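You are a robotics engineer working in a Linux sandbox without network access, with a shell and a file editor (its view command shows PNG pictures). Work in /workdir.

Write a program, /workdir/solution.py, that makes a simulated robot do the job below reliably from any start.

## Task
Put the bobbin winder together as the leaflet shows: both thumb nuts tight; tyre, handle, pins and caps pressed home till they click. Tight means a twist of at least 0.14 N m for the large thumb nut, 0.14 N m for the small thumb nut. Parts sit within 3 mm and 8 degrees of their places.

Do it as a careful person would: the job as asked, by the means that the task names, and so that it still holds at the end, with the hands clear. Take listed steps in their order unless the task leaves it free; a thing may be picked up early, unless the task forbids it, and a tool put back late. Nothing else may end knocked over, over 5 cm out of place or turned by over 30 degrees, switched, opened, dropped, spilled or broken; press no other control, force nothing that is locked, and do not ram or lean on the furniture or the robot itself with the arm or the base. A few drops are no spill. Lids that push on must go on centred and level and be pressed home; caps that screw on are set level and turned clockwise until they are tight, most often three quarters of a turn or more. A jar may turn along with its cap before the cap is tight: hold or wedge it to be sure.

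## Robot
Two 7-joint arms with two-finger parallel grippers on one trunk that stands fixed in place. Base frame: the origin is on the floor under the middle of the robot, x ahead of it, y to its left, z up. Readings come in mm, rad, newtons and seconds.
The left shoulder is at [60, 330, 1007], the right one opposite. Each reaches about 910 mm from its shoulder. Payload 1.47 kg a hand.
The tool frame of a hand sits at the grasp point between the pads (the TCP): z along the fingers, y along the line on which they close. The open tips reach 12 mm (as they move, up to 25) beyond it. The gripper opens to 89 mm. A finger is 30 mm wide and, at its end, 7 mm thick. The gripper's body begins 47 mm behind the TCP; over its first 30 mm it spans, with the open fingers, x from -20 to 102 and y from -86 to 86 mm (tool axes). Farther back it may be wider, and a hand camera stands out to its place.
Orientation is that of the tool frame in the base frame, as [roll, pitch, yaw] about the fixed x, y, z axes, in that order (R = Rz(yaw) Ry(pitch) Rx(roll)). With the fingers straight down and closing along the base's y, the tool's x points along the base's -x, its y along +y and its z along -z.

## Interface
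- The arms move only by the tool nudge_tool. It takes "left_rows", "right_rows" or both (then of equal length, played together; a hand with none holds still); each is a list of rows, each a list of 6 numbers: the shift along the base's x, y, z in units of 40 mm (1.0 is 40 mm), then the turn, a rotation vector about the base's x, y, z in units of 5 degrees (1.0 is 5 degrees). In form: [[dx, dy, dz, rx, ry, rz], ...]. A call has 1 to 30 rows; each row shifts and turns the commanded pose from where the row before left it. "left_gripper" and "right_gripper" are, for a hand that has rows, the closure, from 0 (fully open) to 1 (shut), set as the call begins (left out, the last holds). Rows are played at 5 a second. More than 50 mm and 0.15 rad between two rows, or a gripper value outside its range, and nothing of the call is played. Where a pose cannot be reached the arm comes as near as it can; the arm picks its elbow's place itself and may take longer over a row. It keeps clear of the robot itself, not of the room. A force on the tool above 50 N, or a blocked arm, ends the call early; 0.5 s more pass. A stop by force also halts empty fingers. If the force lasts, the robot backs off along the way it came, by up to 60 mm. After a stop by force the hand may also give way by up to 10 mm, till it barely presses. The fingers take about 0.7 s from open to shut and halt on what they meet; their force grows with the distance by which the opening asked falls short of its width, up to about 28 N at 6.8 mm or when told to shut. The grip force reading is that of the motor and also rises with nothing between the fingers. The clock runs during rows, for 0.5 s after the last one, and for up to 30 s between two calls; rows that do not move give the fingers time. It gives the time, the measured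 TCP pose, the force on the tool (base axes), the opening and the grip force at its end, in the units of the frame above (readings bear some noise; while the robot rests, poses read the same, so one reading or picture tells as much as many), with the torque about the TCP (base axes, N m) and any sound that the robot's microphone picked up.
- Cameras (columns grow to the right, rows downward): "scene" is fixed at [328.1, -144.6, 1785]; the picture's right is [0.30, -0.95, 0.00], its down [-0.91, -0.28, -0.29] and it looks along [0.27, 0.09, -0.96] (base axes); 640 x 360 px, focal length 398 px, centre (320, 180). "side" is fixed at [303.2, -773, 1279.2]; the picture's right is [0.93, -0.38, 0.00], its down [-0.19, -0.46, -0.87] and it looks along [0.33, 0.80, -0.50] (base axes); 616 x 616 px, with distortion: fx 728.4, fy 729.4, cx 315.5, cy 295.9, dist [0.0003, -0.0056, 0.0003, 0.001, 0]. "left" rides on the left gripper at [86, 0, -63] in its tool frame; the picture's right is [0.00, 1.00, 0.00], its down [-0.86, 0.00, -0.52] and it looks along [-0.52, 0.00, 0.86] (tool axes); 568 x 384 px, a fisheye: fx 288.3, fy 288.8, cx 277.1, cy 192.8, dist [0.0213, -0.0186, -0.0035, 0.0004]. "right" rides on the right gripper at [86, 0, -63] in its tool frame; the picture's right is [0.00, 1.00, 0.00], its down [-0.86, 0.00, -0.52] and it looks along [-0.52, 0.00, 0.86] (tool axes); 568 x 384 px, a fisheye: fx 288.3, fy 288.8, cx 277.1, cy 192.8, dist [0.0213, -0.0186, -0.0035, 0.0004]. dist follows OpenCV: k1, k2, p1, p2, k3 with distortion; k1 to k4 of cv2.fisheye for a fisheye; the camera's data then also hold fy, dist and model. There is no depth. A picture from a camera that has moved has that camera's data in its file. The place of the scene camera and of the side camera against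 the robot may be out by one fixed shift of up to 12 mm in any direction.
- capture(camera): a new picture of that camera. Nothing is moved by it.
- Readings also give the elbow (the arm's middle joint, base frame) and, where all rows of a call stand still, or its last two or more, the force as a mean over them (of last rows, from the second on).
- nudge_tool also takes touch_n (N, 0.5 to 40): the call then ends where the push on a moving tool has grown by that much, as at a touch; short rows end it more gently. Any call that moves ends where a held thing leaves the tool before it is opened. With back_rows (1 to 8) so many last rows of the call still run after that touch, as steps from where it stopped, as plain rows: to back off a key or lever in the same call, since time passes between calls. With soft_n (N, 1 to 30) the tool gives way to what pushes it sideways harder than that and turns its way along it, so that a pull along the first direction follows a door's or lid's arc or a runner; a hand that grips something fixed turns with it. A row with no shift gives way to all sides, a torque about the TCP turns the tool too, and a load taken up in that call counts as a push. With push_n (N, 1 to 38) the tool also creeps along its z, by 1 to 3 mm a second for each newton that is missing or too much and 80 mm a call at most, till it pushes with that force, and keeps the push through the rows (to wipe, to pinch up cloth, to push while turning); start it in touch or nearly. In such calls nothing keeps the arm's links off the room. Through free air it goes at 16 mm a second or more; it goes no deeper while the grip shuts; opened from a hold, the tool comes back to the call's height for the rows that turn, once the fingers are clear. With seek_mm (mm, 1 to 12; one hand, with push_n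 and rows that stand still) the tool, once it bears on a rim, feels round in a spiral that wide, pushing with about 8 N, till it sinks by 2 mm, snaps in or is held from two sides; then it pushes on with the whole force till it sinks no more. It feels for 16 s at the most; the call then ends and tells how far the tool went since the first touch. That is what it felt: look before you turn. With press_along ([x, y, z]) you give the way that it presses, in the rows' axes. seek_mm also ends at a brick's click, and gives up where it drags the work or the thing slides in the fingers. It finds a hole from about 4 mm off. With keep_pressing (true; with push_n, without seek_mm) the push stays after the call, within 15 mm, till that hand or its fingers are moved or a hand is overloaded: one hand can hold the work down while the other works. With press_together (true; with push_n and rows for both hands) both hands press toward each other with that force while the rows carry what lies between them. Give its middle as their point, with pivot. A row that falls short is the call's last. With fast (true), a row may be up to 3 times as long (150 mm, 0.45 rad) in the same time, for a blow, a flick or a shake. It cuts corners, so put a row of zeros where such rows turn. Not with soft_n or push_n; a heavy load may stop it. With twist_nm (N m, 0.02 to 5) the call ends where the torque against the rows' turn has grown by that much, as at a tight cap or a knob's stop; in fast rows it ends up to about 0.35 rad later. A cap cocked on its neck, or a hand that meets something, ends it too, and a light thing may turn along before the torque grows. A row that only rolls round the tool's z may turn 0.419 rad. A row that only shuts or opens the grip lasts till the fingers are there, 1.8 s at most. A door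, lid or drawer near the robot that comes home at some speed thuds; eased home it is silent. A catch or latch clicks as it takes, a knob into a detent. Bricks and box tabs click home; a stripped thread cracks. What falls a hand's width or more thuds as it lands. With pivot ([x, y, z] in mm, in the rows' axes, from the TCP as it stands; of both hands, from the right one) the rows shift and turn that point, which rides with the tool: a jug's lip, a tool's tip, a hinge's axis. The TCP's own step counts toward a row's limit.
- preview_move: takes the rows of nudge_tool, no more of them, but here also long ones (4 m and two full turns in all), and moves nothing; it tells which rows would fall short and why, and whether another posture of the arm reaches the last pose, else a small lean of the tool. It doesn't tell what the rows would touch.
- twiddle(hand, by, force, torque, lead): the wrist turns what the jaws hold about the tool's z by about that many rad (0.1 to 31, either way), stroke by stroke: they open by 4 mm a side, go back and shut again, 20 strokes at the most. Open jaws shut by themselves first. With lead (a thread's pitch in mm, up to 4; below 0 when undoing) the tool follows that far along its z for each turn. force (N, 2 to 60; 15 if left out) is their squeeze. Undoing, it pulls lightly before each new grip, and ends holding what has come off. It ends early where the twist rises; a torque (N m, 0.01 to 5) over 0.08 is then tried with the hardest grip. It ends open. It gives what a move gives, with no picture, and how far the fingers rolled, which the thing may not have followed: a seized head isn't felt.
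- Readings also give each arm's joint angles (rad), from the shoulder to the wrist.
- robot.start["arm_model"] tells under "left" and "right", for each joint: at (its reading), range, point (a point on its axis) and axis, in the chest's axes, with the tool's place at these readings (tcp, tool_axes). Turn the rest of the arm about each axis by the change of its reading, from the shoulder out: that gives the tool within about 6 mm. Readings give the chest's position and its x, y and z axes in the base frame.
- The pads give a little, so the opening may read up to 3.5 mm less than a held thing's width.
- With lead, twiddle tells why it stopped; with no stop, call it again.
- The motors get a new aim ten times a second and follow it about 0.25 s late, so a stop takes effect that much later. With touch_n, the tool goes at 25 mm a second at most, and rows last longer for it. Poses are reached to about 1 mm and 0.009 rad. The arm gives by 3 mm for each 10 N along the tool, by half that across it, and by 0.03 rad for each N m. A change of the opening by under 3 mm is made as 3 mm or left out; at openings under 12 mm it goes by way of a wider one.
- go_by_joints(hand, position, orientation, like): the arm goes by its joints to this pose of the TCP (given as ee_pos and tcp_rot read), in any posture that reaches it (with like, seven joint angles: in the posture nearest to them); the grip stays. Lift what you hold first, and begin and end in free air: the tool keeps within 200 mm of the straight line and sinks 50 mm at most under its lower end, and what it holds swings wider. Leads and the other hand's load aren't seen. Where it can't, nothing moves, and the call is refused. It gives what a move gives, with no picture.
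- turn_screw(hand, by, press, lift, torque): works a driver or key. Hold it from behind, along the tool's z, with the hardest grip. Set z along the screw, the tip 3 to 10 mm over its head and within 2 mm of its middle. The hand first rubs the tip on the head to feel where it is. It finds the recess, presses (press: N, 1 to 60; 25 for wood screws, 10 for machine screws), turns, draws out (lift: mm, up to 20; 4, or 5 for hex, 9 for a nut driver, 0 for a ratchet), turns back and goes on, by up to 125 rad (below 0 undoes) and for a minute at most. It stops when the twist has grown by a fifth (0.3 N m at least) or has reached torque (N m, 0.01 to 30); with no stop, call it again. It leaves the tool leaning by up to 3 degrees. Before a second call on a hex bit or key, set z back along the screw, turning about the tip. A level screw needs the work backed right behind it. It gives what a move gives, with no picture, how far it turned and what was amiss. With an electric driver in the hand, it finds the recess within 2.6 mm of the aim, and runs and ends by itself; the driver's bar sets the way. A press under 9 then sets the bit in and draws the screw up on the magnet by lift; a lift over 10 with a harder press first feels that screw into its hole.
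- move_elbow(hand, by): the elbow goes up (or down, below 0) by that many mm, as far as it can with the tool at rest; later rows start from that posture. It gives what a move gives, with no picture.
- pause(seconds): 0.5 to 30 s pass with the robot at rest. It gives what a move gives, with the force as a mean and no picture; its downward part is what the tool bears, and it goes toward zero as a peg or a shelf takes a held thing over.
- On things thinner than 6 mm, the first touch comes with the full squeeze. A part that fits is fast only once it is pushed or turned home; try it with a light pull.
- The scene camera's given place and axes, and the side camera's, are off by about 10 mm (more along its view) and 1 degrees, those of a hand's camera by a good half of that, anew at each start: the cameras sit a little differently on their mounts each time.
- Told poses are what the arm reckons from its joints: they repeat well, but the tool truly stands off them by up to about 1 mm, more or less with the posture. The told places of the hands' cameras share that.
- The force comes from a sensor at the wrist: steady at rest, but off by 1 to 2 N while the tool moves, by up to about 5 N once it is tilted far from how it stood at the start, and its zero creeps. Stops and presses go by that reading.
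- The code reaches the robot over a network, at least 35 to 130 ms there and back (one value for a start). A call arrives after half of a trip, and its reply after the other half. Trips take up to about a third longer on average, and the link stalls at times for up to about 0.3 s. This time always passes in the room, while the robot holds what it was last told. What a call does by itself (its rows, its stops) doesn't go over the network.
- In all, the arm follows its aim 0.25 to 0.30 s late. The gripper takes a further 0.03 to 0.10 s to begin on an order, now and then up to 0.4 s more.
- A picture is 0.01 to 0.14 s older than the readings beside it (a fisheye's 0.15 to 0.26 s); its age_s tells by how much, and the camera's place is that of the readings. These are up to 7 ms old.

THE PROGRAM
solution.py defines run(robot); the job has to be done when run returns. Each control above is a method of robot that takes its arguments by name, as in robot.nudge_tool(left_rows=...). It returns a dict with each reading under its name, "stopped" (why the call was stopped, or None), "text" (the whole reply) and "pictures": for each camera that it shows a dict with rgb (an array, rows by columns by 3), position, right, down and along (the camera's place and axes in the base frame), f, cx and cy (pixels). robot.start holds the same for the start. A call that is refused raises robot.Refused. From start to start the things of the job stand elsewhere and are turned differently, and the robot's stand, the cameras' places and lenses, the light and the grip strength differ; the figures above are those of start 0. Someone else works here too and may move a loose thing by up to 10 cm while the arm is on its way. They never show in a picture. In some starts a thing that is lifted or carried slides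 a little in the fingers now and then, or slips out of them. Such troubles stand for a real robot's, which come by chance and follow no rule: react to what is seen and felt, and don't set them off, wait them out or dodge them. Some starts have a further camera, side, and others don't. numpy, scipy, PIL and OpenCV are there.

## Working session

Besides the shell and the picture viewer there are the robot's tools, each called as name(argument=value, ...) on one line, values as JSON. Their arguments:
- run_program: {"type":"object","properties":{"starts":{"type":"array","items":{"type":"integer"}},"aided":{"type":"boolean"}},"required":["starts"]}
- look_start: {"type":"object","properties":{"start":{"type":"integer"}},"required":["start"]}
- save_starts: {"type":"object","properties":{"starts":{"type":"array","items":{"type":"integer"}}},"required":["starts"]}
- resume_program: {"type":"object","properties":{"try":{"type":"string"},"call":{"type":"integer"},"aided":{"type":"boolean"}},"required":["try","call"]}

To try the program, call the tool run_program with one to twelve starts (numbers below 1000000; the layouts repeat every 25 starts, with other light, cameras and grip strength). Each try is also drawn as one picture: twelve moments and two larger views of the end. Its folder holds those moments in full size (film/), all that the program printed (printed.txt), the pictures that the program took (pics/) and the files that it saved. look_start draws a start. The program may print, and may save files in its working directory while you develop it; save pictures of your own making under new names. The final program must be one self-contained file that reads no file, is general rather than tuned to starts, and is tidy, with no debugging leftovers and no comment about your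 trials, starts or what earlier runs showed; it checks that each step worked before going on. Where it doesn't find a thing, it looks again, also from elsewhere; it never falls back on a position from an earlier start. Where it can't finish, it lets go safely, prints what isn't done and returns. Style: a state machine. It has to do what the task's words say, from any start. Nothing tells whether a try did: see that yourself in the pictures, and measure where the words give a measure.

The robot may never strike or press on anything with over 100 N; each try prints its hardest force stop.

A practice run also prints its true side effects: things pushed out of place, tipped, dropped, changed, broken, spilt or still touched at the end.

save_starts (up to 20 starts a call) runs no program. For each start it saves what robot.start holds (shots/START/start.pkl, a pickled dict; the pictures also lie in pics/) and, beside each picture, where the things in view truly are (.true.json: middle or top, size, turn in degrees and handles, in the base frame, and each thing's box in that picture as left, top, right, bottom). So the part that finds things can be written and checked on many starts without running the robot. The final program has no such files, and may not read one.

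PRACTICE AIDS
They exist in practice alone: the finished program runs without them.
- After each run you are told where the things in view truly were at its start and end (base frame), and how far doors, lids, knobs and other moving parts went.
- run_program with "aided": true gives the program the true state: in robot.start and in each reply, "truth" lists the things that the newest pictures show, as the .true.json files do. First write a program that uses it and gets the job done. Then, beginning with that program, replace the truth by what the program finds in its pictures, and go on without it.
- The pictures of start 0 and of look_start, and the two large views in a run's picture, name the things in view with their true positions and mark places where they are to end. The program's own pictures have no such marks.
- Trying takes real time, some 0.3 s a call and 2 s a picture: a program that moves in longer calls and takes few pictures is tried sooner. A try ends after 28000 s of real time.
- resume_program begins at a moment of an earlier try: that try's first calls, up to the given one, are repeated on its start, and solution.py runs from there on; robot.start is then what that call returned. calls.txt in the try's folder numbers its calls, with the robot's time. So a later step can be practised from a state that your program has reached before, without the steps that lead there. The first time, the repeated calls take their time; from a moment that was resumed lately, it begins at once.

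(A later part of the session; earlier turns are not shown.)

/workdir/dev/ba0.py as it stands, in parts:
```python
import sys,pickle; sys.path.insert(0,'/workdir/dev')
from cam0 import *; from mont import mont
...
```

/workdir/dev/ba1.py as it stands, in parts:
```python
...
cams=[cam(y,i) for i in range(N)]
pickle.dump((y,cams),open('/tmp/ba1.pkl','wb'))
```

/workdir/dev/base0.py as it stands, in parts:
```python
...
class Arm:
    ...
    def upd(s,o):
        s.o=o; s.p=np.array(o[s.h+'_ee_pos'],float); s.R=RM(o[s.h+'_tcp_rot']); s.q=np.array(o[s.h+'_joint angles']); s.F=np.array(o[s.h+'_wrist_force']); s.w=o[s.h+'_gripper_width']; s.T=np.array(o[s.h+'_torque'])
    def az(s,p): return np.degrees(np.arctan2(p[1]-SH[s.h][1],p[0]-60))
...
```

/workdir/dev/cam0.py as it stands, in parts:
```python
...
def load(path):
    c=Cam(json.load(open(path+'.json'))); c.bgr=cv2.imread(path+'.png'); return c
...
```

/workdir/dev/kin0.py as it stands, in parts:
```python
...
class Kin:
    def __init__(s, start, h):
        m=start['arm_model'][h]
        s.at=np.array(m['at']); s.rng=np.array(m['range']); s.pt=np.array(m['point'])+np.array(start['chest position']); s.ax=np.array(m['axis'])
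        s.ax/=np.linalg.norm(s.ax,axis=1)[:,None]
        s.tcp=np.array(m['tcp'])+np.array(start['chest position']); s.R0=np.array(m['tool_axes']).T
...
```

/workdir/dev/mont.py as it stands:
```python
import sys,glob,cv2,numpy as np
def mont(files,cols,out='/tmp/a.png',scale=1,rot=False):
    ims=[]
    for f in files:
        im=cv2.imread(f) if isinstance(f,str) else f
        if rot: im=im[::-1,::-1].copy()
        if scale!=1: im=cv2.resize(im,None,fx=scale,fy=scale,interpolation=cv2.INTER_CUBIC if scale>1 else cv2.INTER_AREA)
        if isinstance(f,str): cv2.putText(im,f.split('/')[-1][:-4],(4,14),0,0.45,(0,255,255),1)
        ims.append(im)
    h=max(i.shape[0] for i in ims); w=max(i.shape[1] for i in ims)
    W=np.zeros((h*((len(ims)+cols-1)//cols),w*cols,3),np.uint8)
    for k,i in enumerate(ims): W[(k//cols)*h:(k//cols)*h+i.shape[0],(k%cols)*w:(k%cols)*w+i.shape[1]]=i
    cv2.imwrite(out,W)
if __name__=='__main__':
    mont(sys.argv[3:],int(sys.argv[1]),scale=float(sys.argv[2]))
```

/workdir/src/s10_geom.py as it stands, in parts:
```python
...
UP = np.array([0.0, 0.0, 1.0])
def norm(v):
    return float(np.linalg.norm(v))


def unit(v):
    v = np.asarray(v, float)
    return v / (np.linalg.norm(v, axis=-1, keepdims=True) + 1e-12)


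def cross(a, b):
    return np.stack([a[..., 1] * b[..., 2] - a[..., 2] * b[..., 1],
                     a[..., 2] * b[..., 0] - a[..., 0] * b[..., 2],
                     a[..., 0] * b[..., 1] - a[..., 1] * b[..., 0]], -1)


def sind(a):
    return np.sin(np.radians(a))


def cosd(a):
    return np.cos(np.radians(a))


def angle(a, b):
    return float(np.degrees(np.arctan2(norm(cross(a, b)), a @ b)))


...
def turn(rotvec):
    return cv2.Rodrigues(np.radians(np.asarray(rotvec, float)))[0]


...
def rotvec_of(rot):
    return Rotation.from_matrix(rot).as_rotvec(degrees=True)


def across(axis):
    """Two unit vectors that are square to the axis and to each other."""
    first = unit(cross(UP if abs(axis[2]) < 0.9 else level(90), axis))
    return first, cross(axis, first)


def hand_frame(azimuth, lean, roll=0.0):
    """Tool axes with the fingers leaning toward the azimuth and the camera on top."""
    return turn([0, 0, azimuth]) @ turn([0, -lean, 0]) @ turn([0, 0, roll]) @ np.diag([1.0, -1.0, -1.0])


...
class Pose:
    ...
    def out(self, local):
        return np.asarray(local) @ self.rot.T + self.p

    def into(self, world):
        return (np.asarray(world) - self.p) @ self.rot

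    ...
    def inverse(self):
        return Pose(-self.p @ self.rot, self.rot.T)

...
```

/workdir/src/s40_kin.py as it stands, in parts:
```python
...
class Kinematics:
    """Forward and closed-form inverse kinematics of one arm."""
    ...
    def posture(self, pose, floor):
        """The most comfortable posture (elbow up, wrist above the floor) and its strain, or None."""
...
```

```bash
cd /workdir; cat > dev/ex.py <<'E'
import sys,pickle,time; sys.path[:0]=['/workdir/src','/workdir/dev']
from s40_kin import *
np.set_printoptions(precision=2,suppress=True,linewidth=200)
def tip(w): return 12+np.sqrt(55**2-(35.465-(88.8-w)/2)**2)-42.04
class A:
    def __init__(s,r,h,start0=None):
        s.r=r; s.h=h; st=r.start if 'arm_model' in r.start else pickle.load(open('/workdir/shots/0/start.pkl','rb')); s.k=Kinematics(st['arm_model'][h],np.array([0,0,1007.])); s.upd(r.start)
    def upd(s,o):
        s.o=o; h=s.h; s.P=Pose(np.array(o[h+'_ee_pos']),Rotation.from_euler('xyz',o[h+'_tcp_rot']).as_matrix()); s.q=np.array(o[h+'_joint angles']); s.F=np.array(o[h+'_wrist_force']); s.w=o[h+'_gripper_width']; s.T=np.array(o[h+'_torque']); return o
    def rep(s,tag,P=None):
        extra=[l for l in s.o['text'].split('\n') if not l.startswith(('left_','right_','clock','chest','left joints','right joints'))]
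        print(tag,'p',s.P.p,*(('err',s.P.p-P.p,rotvec_of(s.P.rot@P.rot.T)) if P else ()),'F',s.F,'T',s.T,'w',s.w,'g',s.o[s.h+'_grip_force'],'t',s.o['clock'],s.o['stopped'],extra)
    def joint(s,P,tag='joint'):
        q,c=s.k.posture(P,820); t=time.time()
        s.upd(s.r.go_by_joints(hand=s.h,position=P.p.tolist(),orientation=Rotation.from_matrix(P.rot).as_euler('xyz').tolist(),like=q.tolist()))
        if tag: s.rep(tag,P); print('   q',s.q,'want',q,'real',round(time.time()-t,1))
    def rows(s,rows,w=None,**kw):
        if w is not None: kw[s.h+'_gripper']=float(np.clip(1-w/88.8,0,1))
        return s.upd(s.r.nudge_tool(**{s.h+'_rows':[list(map(float,r)) for r in rows]},**kw))
    def by(s,d,rv=(0,0,0),step=30,rstep=7,still=0,tag='by',**kw):
        d=np.array(d,float); rv=np.array(rv,float); n=min(30-still,max(1,int(np.ceil(max(norm(d)/step,norm(rv)/rstep)))))
        s.rows([np.r_[d/n/40,rv/n/5]]*n+[np.zeros(6)]*still,**kw)
        if tag: s.rep(tag)
    def go(s,P,tag='go',**kw):
        s.by(P.p-s.P.p,rotvec_of(P.rot@s.P.rot.T),tag=None,**kw)
        if tag: s.rep(tag,P)
    def grip(s,w,tag='grip'):
        s.rows([np.zeros(6)],w=w)
        if tag: s.rep(tag)
    def cap(s): return s.r.capture(camera=s.h)['pictures'][s.h]
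    def pause(s,t=0.5,tag='pause'):
        s.upd(s.r.pause(seconds=t))
        if tag: s.rep(tag)
E
cat > solution.py <<'E'
import sys; sys.path.insert(0,'/workdir/dev')
from ex import *
def run(robot):
    L=A(robot,'left'); R=A(robot,'right')
    R.joint(Pose(np.array([450,-400,950.]),hand_frame(0,0)))
    L.joint(Pose(np.array([550,330,950.]),hand_frame(0,0)))
    P=Pose(np.array([640,160,830.]),hand_frame(-16,0)); L.joint(P); L.pause()
    for i in range(3): L.go(P)
    for d in (0.2,0.2,0.2,0.2,-0.2,-0.2,-0.2,-0.2,0.5,0.5,-0.5,-0.5): L.by([0,d,0],tag='y%.1f'%d)
    for d in (0.2,0.2,0.2,-0.2,-0.2,-0.2): L.by([d,0,0],tag='x%.1f'%d)
    L.pause()
    for w in (88.8,60,40,20,10,0):
        L.go(Pose(np.array([640,160,775.]),hand_frame(-16,0)),tag=None); L.grip(w); L.cap()
        L.by([0,0,-30],step=1,touch_n=3,tag='touch'); print('   table z =',L.P.p[2]-tip(L.w))
    L.by([0,0,-1],tag='press1');L.by([0,0,-1],tag='press1');L.by([0,0,2],tag='up2')
    L.go(Pose(np.array([655,140,772.]),hand_frame(0,0)))
    L.cap()
    L.by([25,0,0],step=1,touch_n=8,tag='pushbase'); L.cap()
    for i in range(4): L.by([1,0,0],tag='push')
    L.cap()
    L.by([-15,0,60])
    P=Pose(np.array([737,60,830.]),hand_frame(-20,30)); L.joint(P); L.cap()
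    L.by([0,0,100])
    P=Pose(np.array([600,300,900.]),hand_frame(-90,40,180)); L.joint(P); L.cap()
    try: print(robot.preview_move(left_rows=[[1,0,0,0,0,0],[10,0,0,0,0,0]]))
    except Exception as e: print(e)
E
```

```text
(no output)
```

run_program(starts=[0])

```text
start 0: the program ran to its end; ended at 73 s after 69 calls; force stops 0; side effects: none; picture: runs/005_start0/film.png
truly, at the start (base frame, mm): brass spacer middle [837.0, -165.0, 745.0], turned 104.0 degrees; brass spacer middle [639.0, -25.0, 745.0], turned 78.0 degrees; bobbin spindle middle [713.0, -350.0, 761.0], turned -34.0 degrees; brass bobbin middle [832.0, -23.0, 746.0], turned -97.0 degrees; drive wheel middle [619.0, -377.0, 753.0], turned -7.0 degrees; tension disc middle [607.0, 302.0, 758.0], turned -94.0 degrees; tension disc middle [611.0, 362.0, 758.0], turned -94.0 degrees; tension spring middle [532.0, 410.0, 746.0], turned -57.0 degrees; felt pad middle [683.0, 312.0, 758.0], turned -94.0 degrees; cotton spool middle [782.0, 376.0, 769.0], turned -94.0 degrees; rubber tyre middle [728.0, -62.0, 751.0], turned 151.0 degrees; bobbin cap middle [672.0, -160.0, 755.0], turned -90.0 degrees; large thumb nut middle [566.0, -35.0, 747.0], turned -174.0 degrees; crank handle middle [590.0, 64.0, 749.0], turned 62.0 degrees; small thumb nut middle [723.0, 452.0, 754.0], turned -116.0 degrees; spool pin middle [751.0, 336.0, 756.0], turned 168.0 degrees
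truly, at the end (base frame, mm): brass spacer middle [837.0, -165.0, 745.0], turned 104.0 degrees; brass spacer middle [639.0, -25.0, 745.0], turned 78.0 degrees; bobbin spindle middle [713.0, -350.0, 761.0], turned -34.0 degrees; brass bobbin middle [832.0, -23.0, 746.0], turned -97.0 degrees; drive wheel middle [619.0, -377.0, 753.0], turned -7.0 degrees; tension disc middle [607.0, 302.0, 758.0], turned -94.0 degrees; tension disc middle [611.0, 362.0, 758.0], turned -94.0 degrees; tension spring middle [532.0, 410.0, 746.0], turned -57.0 degrees; felt pad middle [683.0, 312.0, 758.0], turned -94.0 degrees; cotton spool middle [782.0, 376.0, 769.0], turned -94.0 degrees; rubber tyre middle [728.0, -62.0, 751.0], turned 151.0 degrees; bobbin cap middle [672.0, -160.0, 755.0], turned -90.0 degrees; large thumb nut middle [566.0, -35.0, 747.0], turned -174.0 degrees; crank handle middle [590.0, 64.0, 749.0], turned 62.0 degrees; small thumb nut middle [723.0, 452.0, 754.0], turned -116.0 degrees; spool pin middle [751.0, 336.0, 756.0], turned 168.0 degrees
 commanded pose now lies on the row's line, as far along as the tool got ["stopped in row 13 (left hand): the force on the tool changed by as much as was asked; the commanded pose now lies on the row's line, as far along as the tool got"]
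   table z = 741.4706184391235
press1 p [640.2 159.8 765.6] F [-0.7  0.3  2.1] T [0. 0. 0.] w 0.0 g 22.8 t 58.4 None []
press1 p [640.2 159.8 765.6] F [-1.6  0.6  4.2] T [ 0.    0.03 -0.01] w 0.0 g 22.8 t 59.2 None []
up2 p [640.2 159.8 765.6] F [0.3 0.1 0.5] T [-0.02 -0.01 -0.01] w 0.0 g 22.3 t 59.9 None []
go p [654.9 139.6 772.3] err [-0.1 -0.4  0.3] [-0.21 -0.17 -0.  ] F [0.1 0.  0.2] T [ 0.01  0.02 -0.01] w 0.0 g 22.3 t 61.1 None []
pushbase p [662.  140.1 771.9] F [-0.8  0.4  0.1] T [-0.03 -0.01  0.  ] w 0.0 g 21.9 t 64.0 stopped in row 12 (left hand): the force on the tool changed by as much as was asked; the commanded pose now lies on the row's line, as far along as the tool got ["stopped in row 12 (left hand): the force on the tool changed by as much as was asked; the commanded pose now lies on the row's line, as far along as the tool got"]
push p [662.1 140.1 771.9] F [-2.9  0.5  1. ] T [-0.04  0.01  0.  ] w 0.0 g 22.0 t 64.9 None []
push p [662.1 140.1 771.9] F [-6.2  1.7  2.9] T [-0.03  0.01  0.02] w 0.0 g 21.7 t 65.6 None []
push p [662.1 140.1 772. ] F [-8.2  1.7  3.7] T [-0.02  0.02  0.02] w 0.0 g 22.1 t 66.4 None []
push p [662.2 140.1 772. ] F [-10.    1.7   4.6] T [-0.01  0.05  0.02] w 0.0 g 21.5 t 67.1 None []
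by p [650.2 140.2 831.5] F [ 0.   0.  -0.5] T [0.01 0.01 0.  ] w 0.0 g 22.5 t 68.3 None []
joint p [737.2  59.7 830.3] err [ 0.2 -0.3  0.3] [ 0.09  0.01 -0.07] F [ 0.   0.  -0.4] T [ 0.02 -0.02 -0.02] w 0.0 g 23.2 t 69.9 None []
   q [ 0.38  0.75 -0.    1.58 -0.05  0.29  0.07] want [ 0.38  0.75 -0.01  1.58 -0.04  0.29  0.07] real 1.2
by p [736.6  60.2 929.4] F [0.2 0.1 0.2] T [ 0.01  0.03 -0.02] w 0.0 g 23.2 t 71.4 None []
joint p [599.6 300.  900.1] err [-0.4  0.   0.1] [ 0.18 -0.16 -0.14] F [ 0.  -0.2 -0.2] T [ 0.03 -0.01 -0.01] w 0.0 g 23.0 t 73.3 None []
   q [-0.48  0.42  0.33  1.81  0.61  1.15  1.07] want [-0.5   0.42  0.35  1.81  0.61  1.14  1.08] real 1.5
{'stopped': None, 'text': 'left hand would fall short: row 2 (row 2: the arm is stretched; short by 274.0 mm and 0.0 rad; no clear posture reaches the last pose from here)', 'left hand would fall short': 'row 2 (row 2: the arm is stretched; short by 274.0 mm and 0.0 rad; no clear posture reaches the last pose from here)', 'pictures': {}}
```

```bash
cd /workdir; cut -c1-330 runs/005_start0/printed.txt
```

```text
joint p [ 449.8 -400.6  949.8] err [-0.2 -0.6 -0.2] [0.09 0.   0.  ] F [-0.1 -0.4  0.5] T [ 0.07 -0.02  0.  ] w 88.8 g 0.1 t 3.5 None []
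   q [-0.15 -0.23 -0.03  2.33 -0.01  1.04 -0.17] want [-0.16 -0.22 -0.01  2.33 -0.    1.04 -0.17] real 2.5
joint p [549.9 329.9 950. ] err [-0.1 -0.1  0. ] [-0.02  0.17  0.  ] F [ 0.1 -0.2 -0.1] T [ 0.03  0.01 -0.01] w 88.8 g 0.1 t 7.2 None []
   q [ 0.03  0.09 -0.04  1.99  0.    1.07 -0.  ] want [-0.    0.08 -0.    1.99 -0.    1.07 -0.  ] real 2.8
joint p [640.2 159.4 830. ] err [ 0.2 -0.6  0. ] [-0.09  0.03 -0.1 ] F [-0.8  0.  -0.4] T [ 0.   -0.09  0.  ] w 88.8 g 0.1 t 8.6 None []
   q [ 0.29  0.6  -0.01  1.62  0.01  0.93  0.  ] want [ 0.3   0.6  -0.01  1.62  0.01  0.93 -0.  ] real 1.2
pause p [640.4 159.9 830.1] F [0.  0.1 0. ] T [-0.02  0.    0.  ] w 88.8 g 0.0 t 9.6 None []
go p [639.6 159.6 829.8] err [-0.4 -0.4 -0.2] [0.08 0.16 0.01] F [-0.3  0.   0. ] T [ 0.01 -0.04  0.  ] w 88.8 g 0.1 t 10.4 None []
go p [640.3 160.3 830.3] err [0.3 0.3 0.3] [-0.34 -0.44  0.01] F [-0.1  0.3  0.2] T [-0.05 -0.02 -0.01] w 88.8 g 0.1 t 11.1 None []
go p [640.5 160.2 830.3] err [0.5 0.2 0.3] [0.07 0.16 0.01] F [-0.2  0.   0.3] T [ 0.   -0.04  0.  ] w 88.8 g 0.0 t 11.9 None []
y0.2 p [640.4 160.2 830.2] F [-0.2  0.   0.2] T [-0.01 -0.04  0.  ] w 88.8 g 0.2 t 12.7 None []
y0.2 p [639.9 161.1 829.9] F [-0.2  0.1 -0.1] T [-0.01 -0.02  0.  ] w 88.8 g 0.0 t 13.4 None []
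y0.2 p [639.9 161.  830. ] F [-0.1  0.  -0.2] T [ 0.   -0.01  0.  ] w 88.8 g 0.0 t 14.2 None []
y0.2 p [639.9 161.  829.9] F [-0.2  0.1 -0.1] T [-0.02 -0.03  0.  ] w 88.8 g 0.1 t 14.9 None []
y-0.2 p [639.9 161.  830. ] F [-0.1  0.1 -0.1] T [-0.01 -0.03 -0.01] w 88.8 g 0.0 t 15.7 None []
y-0.2 p [639.9 161.  830. ] F [0. 0. 0.] T [ 0.    0.   -0.01] w 88.8 g 0.0 t 16.5 None []
y-0.2 p [639.9 161.  830. ] F [-0.1  0.1  0. ] T [-0.02 -0.02  0.  ] w 88.8 g 0.2 t 17.2 None []
y-0.2 p [639.9 161.  830. ] F [-0.1  0.1 -0.1] T [-0.01 -0.02  0.  ] w 88.8 g 0.1 t 18.0 None []
y0.5 p [639.9 161.  830. ] F [-0.2  0.1 -0.1] T [-0.02 -0.03  0.  ] w 88.8 g 0.0 t 18.8 None []
y0.5 p [639.9 161.  830. ] F [-0.1  0.   0.1] T [ 0.   -0.02  0.  ] w 88.8 g 0.1 t 19.5 None []
y-0.5 p [639.9 161.  830. ] F [-0.2  0.1  0.1] T [-0.01 -0.04  0.  ] w 88.8 g 0.1 t 20.3 None []
y-0.5 p [639.9 161.  830. ] F [ 0.   0.1 -0.1] T [-0.01 -0.01  0.  ] w 88.8 g 0.1 t 21.0 None []
x0.2 p [640.5 160.  830.1] F [-0.2  0.   0. ] T [ 0.   -0.02 -0.01] w 88.8 g 0.1 t 21.8 None []
x0.2 p [640.5 160.1 830. ] F [-0.1  0.2 -0.1] T [-0.04 -0.02  0.  ] w 88.8 g 0.0 t 22.6 None []
x0.2 p [640.5 160.1 830.1] F [-0.2  0.1 -0.1] T [-0.01 -0.02  0.  ] w 88.8 g 0.0 t 23.3 None []
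x-0.2 p [640.5 160.1 830. ] F [-0.2  0.1  0.1] T [-0.02 -0.02  0.  ] w 88.8 g 0.2 t 24.1 None []
x-0.2 p [640.5 160.1 830.1] F [-0.2  0.  -0.1] T [ 0.   -0.02  0.  ] w 88.8 g 0.2 t 24.8 None []
x-0.2 p [640.5 160.1 830.1] F [-0.2  0.1 -0.1] T [-0.02 -0.02  0.  ] w 88.8 g 0.0 t 25.6 None []
pause p [640.5 160.1 830. ] F [-0.1  0.1 -0.1] T [-0.01 -0.01  0.  ] w 88.8 g 0.1 t 26.6 None []
grip p [638.8 160.3 774.9] F [-0.1 -0.1 -0.3] T [ 0.02 -0.02  0.  ] w 88.8 g 0.1 t 28.4 None []
touch p [639.4 160.1 753.8] F [0. 0. 0.] T [0.   0.01 0.  ] w 88.8 g 0.0 t 33.6 stopped in row 23 (left hand): the force on the tool changed by as much as was asked; the commanded pose now lies on the row's line, as far along as the tool got ["stopped in row 23 (left hand): the force on the tool changed by as much as was asked; 
   table z = 741.801520305796
grip p [639.8 160.2 774.6] F [0.  0.1 0.1] T [-0.02  0.01 -0.01] w 60.0 g 0.0 t 35.6 None []
touch p [640.5 160.1 762.5] F [-0.2  0.2  0.2] T [-0.03 -0.03  0.  ] w 60.0 g 0.4 t 39.2 stopped in row 15 (left hand): the force on the tool changed by as much as was asked; the commanded pose now lies on the row's line, as far along as the tool got ["stopped in row 15 (left hand): the force on the tool changed by as much as wa
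   table z = 741.7338411705825
grip p [639.3 159.6 775. ] F [ 0.   0.3 -0.1] T [-0.04 -0.01 -0.01] w 40.0 g 0.2 t 41.0 None []
touch p [639.6 160.4 765.6] F [0.  0.1 0. ] T [0.   0.   0.01] w 40.0 g 0.0 t 43.9 stopped in row 11 (left hand): the force on the tool changed by as much as was asked; the commanded pose now lies on the row's line, as far along as the tool got ["stopped in row 11 (left hand): the force on the tool changed by as much as was aske
   table z = 741.7645345727761
grip p [640.  159.6 775. ] F [ 0.1 -0.1 -0.3] T [ 0.02  0.01 -0.01] w 20.0 g 0.1 t 45.6 None []
touch p [640.2 159.4 766.8] F [0.  0.1 0.1] T [-0.01  0.    0.  ] w 20.0 g 0.1 t 48.2 stopped in row 10 (left hand): the force on the tool changed by as much as was asked; the commanded pose now lies on the row's line, as far along as the tool got ["stopped in row 10 (left hand): the force on the tool changed by as much as was a
   table z = 741.850312103086
grip p [639.5 160.5 774.7] F [-0.2  0.2  0. ] T [-0.02 -0.03  0.  ] w 10.0 g 0.0 t 50.0 None []
touch p [639.8 160.4 766.4] F [-0.1  0.3  0.5] T [-0.03  0.    0.  ] w 10.0 g 0.1 t 52.8 stopped in row 11 (left hand): the force on the tool changed by as much as was asked; the commanded pose now lies on the row's line, as far along as the tool got ["stopped in row 11 (left hand): the force on the tool changed by as much as wa
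   table z = 741.5809462804907
grip p [640.  160.2 774.9] F [-0.1  0.4  0. ] T [-0.05 -0.01  0.  ] w 0.0 g 22.6 t 54.5 None []
touch p [640.1 159.9 765.7] F [-0.2  0.1  0.3] T [-0.01  0.   -0.01] w 0.0 g 22.6 t 57.7 stopped in row 13 (left hand): the force on the tool changed by as much as was asked; the commanded pose now lies on the row's line, as far along as the tool got ["stopped in row 13 (left hand): the force on the tool changed by as much as wa
   table z = 741.4706184391235
press1 p [640.2 159.8 765.6] F [-0.7  0.3  2.1] T [0. 0. 0.] w 0.0 g 22.8 t 58.4 None []
press1 p [640.2 159.8 765.6] F [-1.6  0.6  4.2] T [ 0.    0.03 -0.01] w 0.0 g 22.8 t 59.2 None []
up2 p [640.2 159.8 765.6] F [0.3 0.1 0.5] T [-0.02 -0.01 -0.01] w 0.0 g 22.3 t 59.9 None []
go p [654.9 139.6 772.3] err [-0.1 -0.4  0.3] [-0.21 -0.17 -0.  ] F [0.1 0.  0.2] T [ 0.01  0.02 -0.01] w 0.0 g 22.3 t 61.1 None []
pushbase p [662.  140.1 771.9] F [-0.8  0.4  0.1] T [-0.03 -0.01  0.  ] w 0.0 g 21.9 t 64.0 stopped in row 12 (left hand): the force on the tool changed by as much as was asked; the commanded pose now lies on the row's line, as far along as the tool got ["stopped in row 12 (left hand): the force on the tool changed by as much as
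push p [662.1 140.1 771.9] F [-2.9  0.5  1. ] T [-0.04  0.01  0.  ] w 0.0 g 22.0 t 64.9 None []
push p [662.1 140.1 771.9] F [-6.2  1.7  2.9] T [-0.03  0.01  0.02] w 0.0 g 21.7 t 65.6 None []
push p [662.1 140.1 772. ] F [-8.2  1.7  3.7] T [-0.02  0.02  0.02] w 0.0 g 22.1 t 66.4 None []
push p [662.2 140.1 772. ] F [-10.    1.7   4.6] T [-0.01  0.05  0.02] w 0.0 g 21.5 t 67.1 None []
by p [650.2 140.2 831.5] F [ 0.   0.  -0.5] T [0.01 0.01 0.  ] w 0.0 g 22.5 t 68.3 None []
joint p [737.2  59.7 830.3] err [ 0.2 -0.3  0.3] [ 0.09  0.01 -0.07] F [ 0.   0.  -0.4] T [ 0.02 -0.02 -0.02] w 0.0 g 23.2 t 69.9 None []
   q [ 0.38  0.75 -0.    1.58 -0.05  0.29  0.07] want [ 0.38  0.75 -0.01  1.58 -0.04  0.29  0.07] real 1.2
by p [736.6  60.2 929.4] F [0.2 0.1 0.2] T [ 0.01  0.03 -0.02] w 0.0 g 23.2 t 71.4 None []
joint p [599.6 300.  900.1] err [-0.4  0.   0.1] [ 0.18 -0.16 -0.14] F [ 0.  -0.2 -0.2] T [ 0.03 -0.01 -0.01] w 0.0 g 23.0 t 73.3 None []
   q [-0.48  0.42  0.33  1.81  0.61  1.15  1.07] want [-0.5   0.42  0.35  1.81  0.61  1.14  1.08] real 1.5
{'stopped': None, 'text': 'left hand would fall short: row 2 (row 2: the arm is stretched; short by 274.0 mm and 0.0 rad; no clear posture reaches the last pose from here)', 'left hand would fall short': 'row 2 (row 2: the arm is stretched; short by 274.0 mm and 0.0 rad; no clear posture reaches the last pose from here)', 'pictu
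```

```bash
cd /workdir; cat > src/s20_shape.py <<'E'
from s10_geom import *
# ----------------------------------------------------------------------------
# Turned shapes
# ----------------------------------------------------------------------------


class Shape:
    """A turned body, given by its profile: (radius, height) corners from the foot's bore outward, up and back in.

    Points in the shape's own frame have z along its axis and their origin at half its height.
    """

    CELL = 0.1

    def __init__(self, profile):
        corners = np.array(profile, float)
        self.height = corners[:, 1].max()
        self.radius = corners[:, 0].max()
        self.size = float(np.hypot(self.radius, self.height / 2))
        self.corners = corners - [0, self.height / 2]
        self.next = np.roll(self.corners, -1, 0)
        side = self.next - self.corners
        self.length = np.linalg.norm(side, axis=1)
        self.normal = np.c_[side[:, 1], -side[:, 0]] / self.length[:, None]
        self.real = np.maximum(self.corners[:, 0], self.next[:, 0]) > 0
        grid = np.zeros((int(self.height / self.CELL) + 5, int(self.radius / self.CELL) + 5), np.uint8)
        cv2.fillPoly(grid, [np.round(corners / self.CELL + [0, 2]).astype(np.int32)], 1)
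        self.solid = cv2.erode(grid, np.ones((3, 3), np.uint8)) > 0
        self.outlines = {}

    def seen(self, points, eye):
        """Which of these points on the surface the body does not hide from the eye."""
        steps = np.r_[0.4, np.arange(0.8, 2 * self.size, 0.8)]
        path = points[:, None] + unit(eye - points)[:, None] * steps[:, None]
        col = np.minimum(np.hypot(path[..., 0], path[..., 1]) / self.CELL, self.solid.shape[1] - 1).astype(int)
        row = np.clip((path[..., 2] + self.height / 2) / self.CELL + 2.5, 0, self.solid.shape[0] - 1).astype(int)
        return ~self.solid[row, col].any(1)

    def outline(self, polar, distance):
        """Points, tangents and weights of the edges that an eye in the x-z plane sees."""
        key = (int(round(polar / 3)), int(round(np.log(distance) / 0.2)))
        if key not in self.outlines:
            eye = np.exp(0.2 * key[1]) * np.array([sind(3 * key[0] + 0.1), 0, cosd(3 * key[0] + 0.1)])
            pieces = [*self._rims(eye), *self._flanks(eye)]
            points, tangents, weights = (np.concatenate(column) for column in zip(*pieces))
            keep = weights > 0
            keep[keep] = self.seen(points[keep], eye)
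            self.outlines[key] = points[keep], tangents[keep], weights[keep]
        return self.outlines[key]

    def _rims(self, eye):
        for i, (r, z) in enumerate(self.corners):
            if r == 0:
                continue
            count = int(np.clip(2.2 * r, 10, 48))
            a = (np.arange(count) + 0.5) * 2 * np.pi / count
            radial = np.c_[np.cos(a), np.sin(a), np.zeros(count)]
            points, tangents = radial * r + z * UP, cross(UP, radial)
            sight = unit(eye - points)
            before, after = self.normal[i - 1], self.normal[i]
            facing = [((radial * n[0] + n[1] * UP) * sight).sum(1) > 0 for n in (before, after)]
            convex = before[0] * after[1] - before[1] * after[0] > 0
            crease = 0.5 * (before @ after < cosd(30))
            weight = np.where(facing[0] != facing[1], 1.0 * convex, crease * facing[0])
            yield points, tangents, weight * np.linalg.norm(cross(tangents, sight), axis=1) * 2 * np.pi * r / count

    def _flanks(self, eye):
        for a, b, n, length in zip(self.corners, self.next, self.normal, self.length):
            if n[0] < 0.2 or length < 1.2:
                continue
            cosine = (n @ a - n[1] * eye[2]) / (n[0] * eye[0])
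            if abs(cosine) < 1:
                count = int(np.ceil(length / 2.8))
                rz = a + (b - a) * ((np.arange(count) + 0.5) / count)[:, None]
                for sign in (1, -1):
                    plane = np.array([[cosine, sign * np.sqrt(1 - cosine ** 2), 0], UP])
                    points, tangents = rz @ plane, np.tile((b - a) / length @ plane, (count, 1))
                    shown = np.linalg.norm(cross(tangents, unit(eye - points)), axis=1)
                    yield points, tangents, shown * length / count

    def edges(self, centre, axis, eye):
        """The outline in the base frame."""
        sight = eye - centre
        first = unit(sight - (sight @ axis) * axis + 1e-6)
        frame = np.array([first, cross(axis, first), axis])
        points, tangents, weights = self.outline(angle(sight, axis), norm(sight))
        return centre + points @ frame, tangents @ frame, weights

    def depth(self, axis):
        """How far the lowest point lies under the middle."""
        slope = np.sqrt(max(1 - axis[2] ** 2, 0))
        return float((self.corners[:, 0] * slope - self.corners[:, 1] * axis[2]).max())

    def skin(self, spacing):
        """Points all over the surface, and their normals."""
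        points, normals = [], []
        for a, b, n, length in zip(self.corners[self.real], self.next[self.real],
                                   self.normal[self.real], self.length[self.real]):
            count = int(np.ceil(length / spacing))
            for r, z in a + (b - a) * ((np.arange(count) + 0.5) / count)[:, None]:
                around = np.linspace(0, 2 * np.pi, int(2 * np.pi * r / spacing) + 3, endpoint=False)
                radial = np.c_[np.cos(around), np.sin(around), 0 * around]
                points.append(radial * r + z * UP)
                normals.append(radial * n[0] + n[1] * UP)
        return np.concatenate(points), np.concatenate(normals)


def place(points, centre, axis):
    """Points of a shape's own frame in the base frame."""
    return centre + points @ np.array([*across(axis), axis])
E
cat > src/s30_view.py <<'E'
from s20_shape import *
# ----------------------------------------------------------------------------
# Pictures
# ----------------------------------------------------------------------------

OPEN = 88.8


def tip_reach(width):
    """How far the finger tips reach beyond the TCP at this opening (the fingers swing on 55 mm links)."""
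    return float(np.sqrt(55.0 ** 2 - (35.465 - (OPEN - width) / 2) ** 2) - 29.0)


def box_corners(x, y, z):
    return np.array(list(itertools.product(x, y, z)), float)


def sample(image, uv):
    """The image at these pixel places (an array of at least two dimensions, then 2)."""
    uv = uv.astype(np.float32)
    flat = uv.reshape(-1, uv.shape[-2], 2)
    values = cv2.remap(image, flat[..., 0], flat[..., 1], cv2.INTER_LINEAR)
    return values.reshape(uv.shape[:-1] + image.shape[2:])


class View:
    """A picture with its camera's model; for a hand's camera also with the tool's pose and opening."""

    def __init__(self, picture, tool=None, width=OPEN):
        self.rgb = np.ascontiguousarray(picture['rgb'])
        left, _, right = np.linalg.svd(np.array([picture['right'], picture['down'], picture['along']], float).T)
        self.told = self.eye = Pose(np.array(picture['position'], float), left @ right)
        self.focal = np.array([picture['f'], picture.get('fy', picture['f'])])
        self.centre = np.array([picture['cx'], picture['cy']])
        self.fisheye = picture.get('model') == 'fisheye'
        self.dist = np.array(picture['dist'][:4]) if self.fisheye else np.zeros(4)
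        self.tool, self.width = tool, width
        self.mask = None

    def correct(self, mount):
        """Applies the camera's true seat: a shift and a rotation vector in its own axes."""
        self.eye = self.told @ Pose(mount[:3], turn(mount[3:]))
        self.mask = None
        return self

    def _bend(self, theta):
        t = theta * theta
        return 1 + t * (self.dist[0] + t * (self.dist[1] + t * (self.dist[2] + t * self.dist[3])))

    def project(self, points, eye=None):
        x = (eye or self.eye).into(points)
        if not self.fisheye:
            return x[..., :2] / np.maximum(x[..., 2:], 1e-3) * self.focal + self.centre
        aside = np.hypot(x[..., 0], x[..., 1]) + 1e-9
        theta = np.minimum(np.arctan2(aside, x[..., 2]), 1.4)
        return x[..., :2] * (theta * self._bend(theta) / aside)[..., None] * self.focal + self.centre

    def usable(self):
        """Where the picture shows the room: inside the lens's circle and beside the fingers."""
        if self.mask is None:
            self.mask = np.zeros(self.rgb.shape[:2], np.uint8)
            self.mask[2:-2, 2:-2] = 255
            if self.fisheye:
                rows, cols = np.indices(self.mask.shape)
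                self.mask[np.hypot(cols - self.centre[0], rows - self.centre[1]) > 1.02 * self.focal[0]] = 0
            if self.tool is not None:
                for block in self._finger_blocks():
                    points = np.concatenate([(block + other) / 2 for other in block])
                    hull = cv2.convexHull(np.round(self.project(self.tool.out(points))).astype(np.int32))
                    cv2.fillConvexPoly(self.mask, hull, 0)
        return self.mask

    def _finger_blocks(self):
        tip, inner = tip_reach(self.width), self.width / 2
        for side in (1, -1):
            yield box_corners((-17, 17), side * (inner + np.array([-0.5, 8.5])), (tip - 42, tip + 0.5))
            yield box_corners((-14, 14), side * (inner + np.array([0, 14])), (tip - 42, tip - 5))
            yield box_corners((-19, 19), side * (inner + np.array([-1, 22])), (tip - 65, tip - 37))
            yield box_corners((-19, 19), side * (inner + np.array([-3, 45])), (tip - 75, tip - 48))

    def shows(self, points):
        uv = self.project(points)
        return sample(self.usable(), uv[None])[0] == 255


class Patch:
    """An undistorted cut-out of a view round a place, with the strength of its edges."""

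    def __init__(self, view, centre, half):
        self.view, self.eye = view, view.eye.p
        distance = norm(centre - self.eye)
        self.scale = float(np.clip(0.85 * distance / view.focal[0], 0.3, 1.0))
        self.focal = distance / self.scale
        along = unit(centre - self.eye)
        right = unit(cross(view.eye.rot[:, 1], along))
        self.axes = np.array([right, cross(along, right), along])
        self.middle = int(half / self.scale)
        grid = (np.arange(2 * self.middle + 1) - self.middle) / self.focal
        rays = along + grid[None, :, None] * right + grid[:, None, None] * self.axes[1]
        uv = view.project(self.eye + rays).astype(np.float32)
        self.rgb = cv2.remap(view.rgb, uv[..., 0], uv[..., 1], cv2.INTER_CUBIC, borderMode=cv2.BORDER_REPLICATE)
        self.valid = cv2.erode(sample(view.usable(), uv), np.ones((3, 3), np.uint8))
        soft = cv2.GaussianBlur(self.rgb.astype(np.float32), (0, 0), 0.9)
        tone = np.log(soft + 25)
        tone += 0.6 * (tone - tone.mean(2, keepdims=True))
        gx, gy = (cv2.Sobel(tone, cv2.CV_32F, *order, scale=0.125) for order in ((1, 0), (0, 1)))
        self.tensor = np.dstack([(gx * gx).mean(2), (gx * gy).mean(2), (gy * gy).mean(2)])

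    def project(self, points):
        x = (points - self.eye) @ self.axes.T
        return x[..., :2] / x[..., 2:] * self.focal + self.middle

    def trace(self, points, tangents):
        """Pixel places and normals of edge points, and how a shift of each moves it along its normal (mm/mm)."""
        x = (points - self.eye) @ self.axes.T
        flat = x[:, :2] / x[:, 2:]
        t = tangents @ self.axes.T
        along = unit(t[:, :2] - flat * t[:, 2:])
        normals = np.c_[-along[:, 1], along[:, 0]]
        gain = np.c_[normals, -(normals * flat).sum(1)] @ self.axes * (self.focal * self.scale / x[:, 2:])
        return flat * self.focal + self.middle, normals, gain

    @staticmethod
    def strength(tensor, nx, ny):
        """Contrast across an edge with this normal, less that along it."""
        normal = tensor[..., 0] * nx * nx + 2 * tensor[..., 1] * nx * ny + tensor[..., 2] * ny * ny
        tangent = tensor[..., 0] + tensor[..., 2] - normal
        return np.maximum(np.sqrt(np.maximum(normal, 0)) - 0.8 * np.sqrt(np.maximum(tangent, 0)), 0)

    @staticmethod
    def belief(strength):
        """From 0 for grain to 1 for a clear edge."""
        return strength ** 2 / (strength ** 2 + 0.035 ** 2)

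    def nearest_edges(self, uv, normals, reach):
        """Offset (mm along the normal) of the best edge within reach of each point, and the belief in it."""
        steps = np.arange(-int(reach / self.scale) - 2, int(reach / self.scale) + 2.1, 0.7)
        steps -= steps.mean()
        line = sample(self.tensor, uv[:, None] + normals[:, None] * steps[:, None])
        value = self.strength(line, normals[:, :1], normals[:, 1:])
        before, here, after = value[:, :-2], value[:, 1:-1], value[:, 2:]
        offset = (steps[1:-1] + 0.35 * (before - after) / np.minimum(before - 2 * here + after, -1e-9)) * self.scale
        belief = np.where((here >= before) & (here > after), self.belief(here), 0)
        best = (belief * here ** 0.3 * np.exp(-np.minimum((offset / reach) ** 2 * 1.5, 30))).argmax(1)
        rows = np.arange(len(uv))
        return np.clip(offset[rows, best], -2 * reach, 2 * reach), belief[rows, best]


# ----------------------------------------------------------------------------
# Fitting a shape to the edges in some patches
# ----------------------------------------------------------------------------


@dataclass
class Fit:
    centre: np.ndarray
    axis: np.ndarray
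    match: float = 0.0      # share of the expected outline that the pictures show
    evidence: float = 0.0   # length of outline found, less a charge for what is missing


def edge_terms(shape, patches, centre, axis, reach):
    """For every usable outline point: offset to the edge, belief, weight, and gains for a shift and a turn."""
    columns = []
    for patch in patches:
        points, tangents, weights = shape.edges(centre, axis, patch.eye)
        uv, normals, gain = patch.trace(points, tangents)
        offset, belief = patch.nearest_edges(uv, normals, reach)
        weights = weights * (sample(patch.valid, uv[None])[0] == 255)
        slack = np.full(len(uv), max(0.75 * patch.scale, 0.35))
        columns.append((offset, belief, weights, slack, np.c_[gain, cross(points - centre, gain)]))
    return [np.concatenate(column) for column in zip(*columns)]


def judge(shape, patches, centre, axis):
    offset, belief, weights, slack, _ = edge_terms(shape, patches, centre, axis, 1.0)
    found = weights @ (belief * np.exp(-0.5 * (offset / slack) ** 2))
    return Fit(centre, axis, found / (weights.sum() + 10), (found - 0.3 * weights.sum()) / len(patches))


def refine(shape, patches, start, reaches=(2.5, 1.8, 1.2, 1.0, 0.8), spread=(4.0, 4.0, 4.0), lean=15.0, frame=None):
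    """Draws the shape onto the nearest edges. spread (mm, in the frame's axes) and lean tell how sure the start is."""
    centre, axis = start.centre, start.axis
    frame = np.eye(3) if frame is None else frame
    for reach in reaches:
        offset, belief, weights, slack, gain = edge_terms(shape, patches, centre, axis, reach)
        sides = np.array(across(axis))
        rows = np.c_[gain[:, :3], gain[:, 3:] @ sides.T]
        prior = np.zeros((5, 5))
        prior[:3, :3] = frame @ np.diag(np.array(spread) ** -2.0) @ frame.T
        prior[3:, 3:] = np.eye(2) / np.radians(lean) ** 2
        back = np.r_[start.centre - centre, sides @ cross(axis, start.axis)]
        step = np.zeros(5)
        for _ in range(3):
            trust = 0.3 * weights * belief / slack ** 2 / (1 + ((offset - rows @ step) / (0.45 * reach)) ** 2) ** 2
            step = np.linalg.solve(rows.T * trust @ rows + prior, rows.T @ (trust * offset) + prior @ back)
        centre, axis = centre + step[:3], unit(axis + cross(step[3:] @ sides, axis))
    return judge(shape, patches, centre, axis)
E
cat > dev/draw.py <<'E'
import sys,pickle,time; sys.path[:0]=['/workdir/src','/workdir/dev']
from s30_view import *
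from mont import mont
np.set_printoptions(precision=2,suppress=True,linewidth=200)
def overlay(patch,items,px=300,text=None):
    k=px/patch.rgb.shape[0]; im=cv2.resize(patch.rgb[...,::-1],(px,px),interpolation=cv2.INTER_CUBIC)
    g=np.percentile(im,97)
    if g<150: im=np.clip(im*(150/max(g,1)),0,255).astype(np.uint8)
    cs,_=cv2.findContours(cv2.resize(patch.valid,(px,px),interpolation=cv2.INTER_NEAREST),cv2.RETR_LIST,cv2.CHAIN_APPROX_NONE); cv2.drawContours(im,cs,-1,(255,0,255),1)
    for shape,fit in items:
        P,T,w=shape.edges(fit.centre,fit.axis,patch.eye)
        for u in (patch.project(P)+0.5)*k-0.5: cv2.circle(im,tuple(np.round(u*16).astype(int)),14,(255,255,0),-1,cv2.LINE_AA,4)
    if text:
        for i,t in enumerate(text.split('\n')): cv2.putText(im,t,(3,13+13*i),0,0.42,(0,255,255),1,cv2.LINE_AA)
    return im
E
cat > dev/dims.py <<'E'
from draw import *
import cam0
from scipy.optimize import minimize
def fitdims(fn,x0,patches,f,names=None,lean=15.0,spread=(4,4,4)):
    x=np.array(x0,float)
    for reaches in ((4,3,2.5,2,1.5),(1.5,1.2),(1.2,1),(1,.8)):
        f=refine(Shape(fn(*x)),patches,f,reaches,lean=lean,spread=spread)
        for i in range(len(x)):
            ds=np.linspace(-1,1,9)*reaches[-1]; sc=[]
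            for d in ds:
                y=x.copy(); y[i]+=d
                try:
                    s=Shape(fn(*y)); sc.append(refine(s,patches,f,(1.0,),lean=lean,spread=spread).match)
                except Exception as e: sc.append(0)
            x[i]+=ds[np.argmax(ndimage.gaussian_filter1d(np.array(sc),0.7,mode='nearest')-1e-4*np.abs(ds))]
    s=Shape(fn(*x)); f=refine(s,patches,f,(1,.8),lean=lean,spread=spread)
    return x,s,f
if __name__=='__main__':
    y,cams=pickle.load(open('/tmp/ba1.pkl','rb'))
    B=Pose(y[6:9],turn([0,0,y[9]])); views=[]
    for c in cams:
        e=B.inverse()@Pose(c.p,c.R)
        views.append(View(dict(rgb=c.bgr[...,::-1],position=e.p,right=e.rot[:,0],down=e.rot[:,1],along=e.rot[:,2],f=c.f[0],fy=c.f[1],cx=c.c[0],cy=c.c[1],dist=c.k,model='fisheye')))
    pickle.dump(views,open('/tmp/baseviews.pkl','wb'))
    xs=np.arange(70,-70,-.2); ys=np.arange(130,-130,-.2); P=np.stack(np.broadcast_arrays(xs[:,None],ys[None,:],0.),-1)
    ims=np.array([sample(v.rgb,v.project(P)) for v in views]); med=np.median(ims,0).astype(np.uint8)[...,::-1].copy()
    for x in range(-60,61,20): cv2.line(med,(0,int((70-x)*5)),(1300,int((70-x)*5)),(0,90,0),1); cv2.putText(med,str(x),(2,int((70-x)*5)),0,.4,(0,255,255),1)
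    for x in range(-120,121,20): cv2.line(med,(int((130-x)*5),0),(int((130-x)*5),700),(0,90,0),1); cv2.putText(med,str(x),(int((130-x)*5),12),0,.4,(0,255,255),1)
    cv2.imwrite('/tmp/a.png',np.clip(med*1.6,0,255).astype(np.uint8))
E
cd dev; python3 dims.py
```

```text
(no output)
```

View /tmp/a.png

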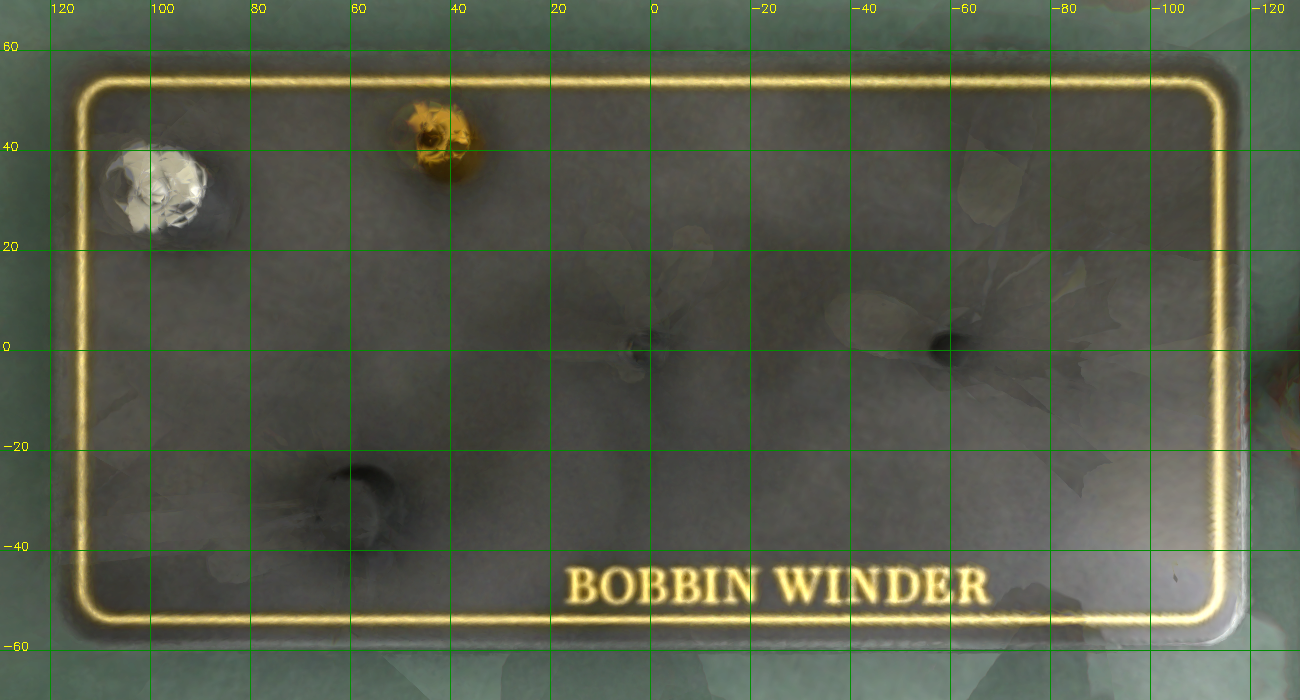

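```bash
cd /workdir/dev; cat > /tmp/t.py <<'E'
import sys; sys.path.insert(0,'/workdir/dev')
from dims import *
views=pickle.load(open('/tmp/baseviews.pkl','rb'))
def top(fn,x0,xy,h):
    # shapes anchored at their top; z free
    c=np.r_[xy,h]; ps=[Patch(v,c-[0,0,5],28) for v in views if v.shows(c[None])[0] and norm(v.eye.p-c)<215]
    best=None
    s=Shape(fn(*x0))
    for dz in range(-14,15,2):
        f=refine(s,ps,Fit(np.r_[xy,h+dz-s.height/2],UP),lean=0.1)
        if best is None or f.match>best.match: best=f
    x,s,f=fitdims(fn,x0,ps,best,lean=0.1)
    print(x,'xy',f.centre[:2],'top',f.centre[2]+s.height/2,'match',f.match)
    return [overlay(p,[(s,f)],260) for p in ps[:: max(1,len(ps)//6)][:6]]
post=lambda r,c,h:[(0,0),(r,0),(r,h-c),(r-c,h),(0,h)]
sock=lambda r,b,c:[(b,0),(r,0),(r,12),(b+c,12),(b,12-c)]
ims=top(lambda r,c:post(r,c,12),[4,1],[0,-60],46)+top(lambda r,c:post(r,c,12),[4,1],[0,1],28)+top(lambda r,c:post(r,c,12),[3,1],[-32,58],42)+top(sock,[7,2.5,1],[40,42],14)+top(sock,[10,3,1],[30,97],14)
mont(ims,6)
E
python3 /tmp/t.py
```

```text
[ 4.1  -0.75] xy [ -0.12 -59.84] top 47.20097588643896 match 0.701566593613455
[3.28 0.33] xy [0.01 0.51] top 25.73475438543459 match 0.5416920009508589
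[ 3.3  -2.45] xy [-32.05  57.99] top 42.56144384987138 match 0.7772547329256286
[ 6.72  1.6  -1.8 ] xy [40.1  40.09] top 13.680502418649574 match 0.6302296035683864
[ 8.95  0.6  -1.3 ] xy [30.07 91.94] top 12.730102233879244 match 0.5882584857704827/workdir/src/s20_shape.py:24: RuntimeWarning: invalid value encountered in divide
  self.normal = np.c_[side[:, 1], -side[:, 0]] / self.length[:, None]
```

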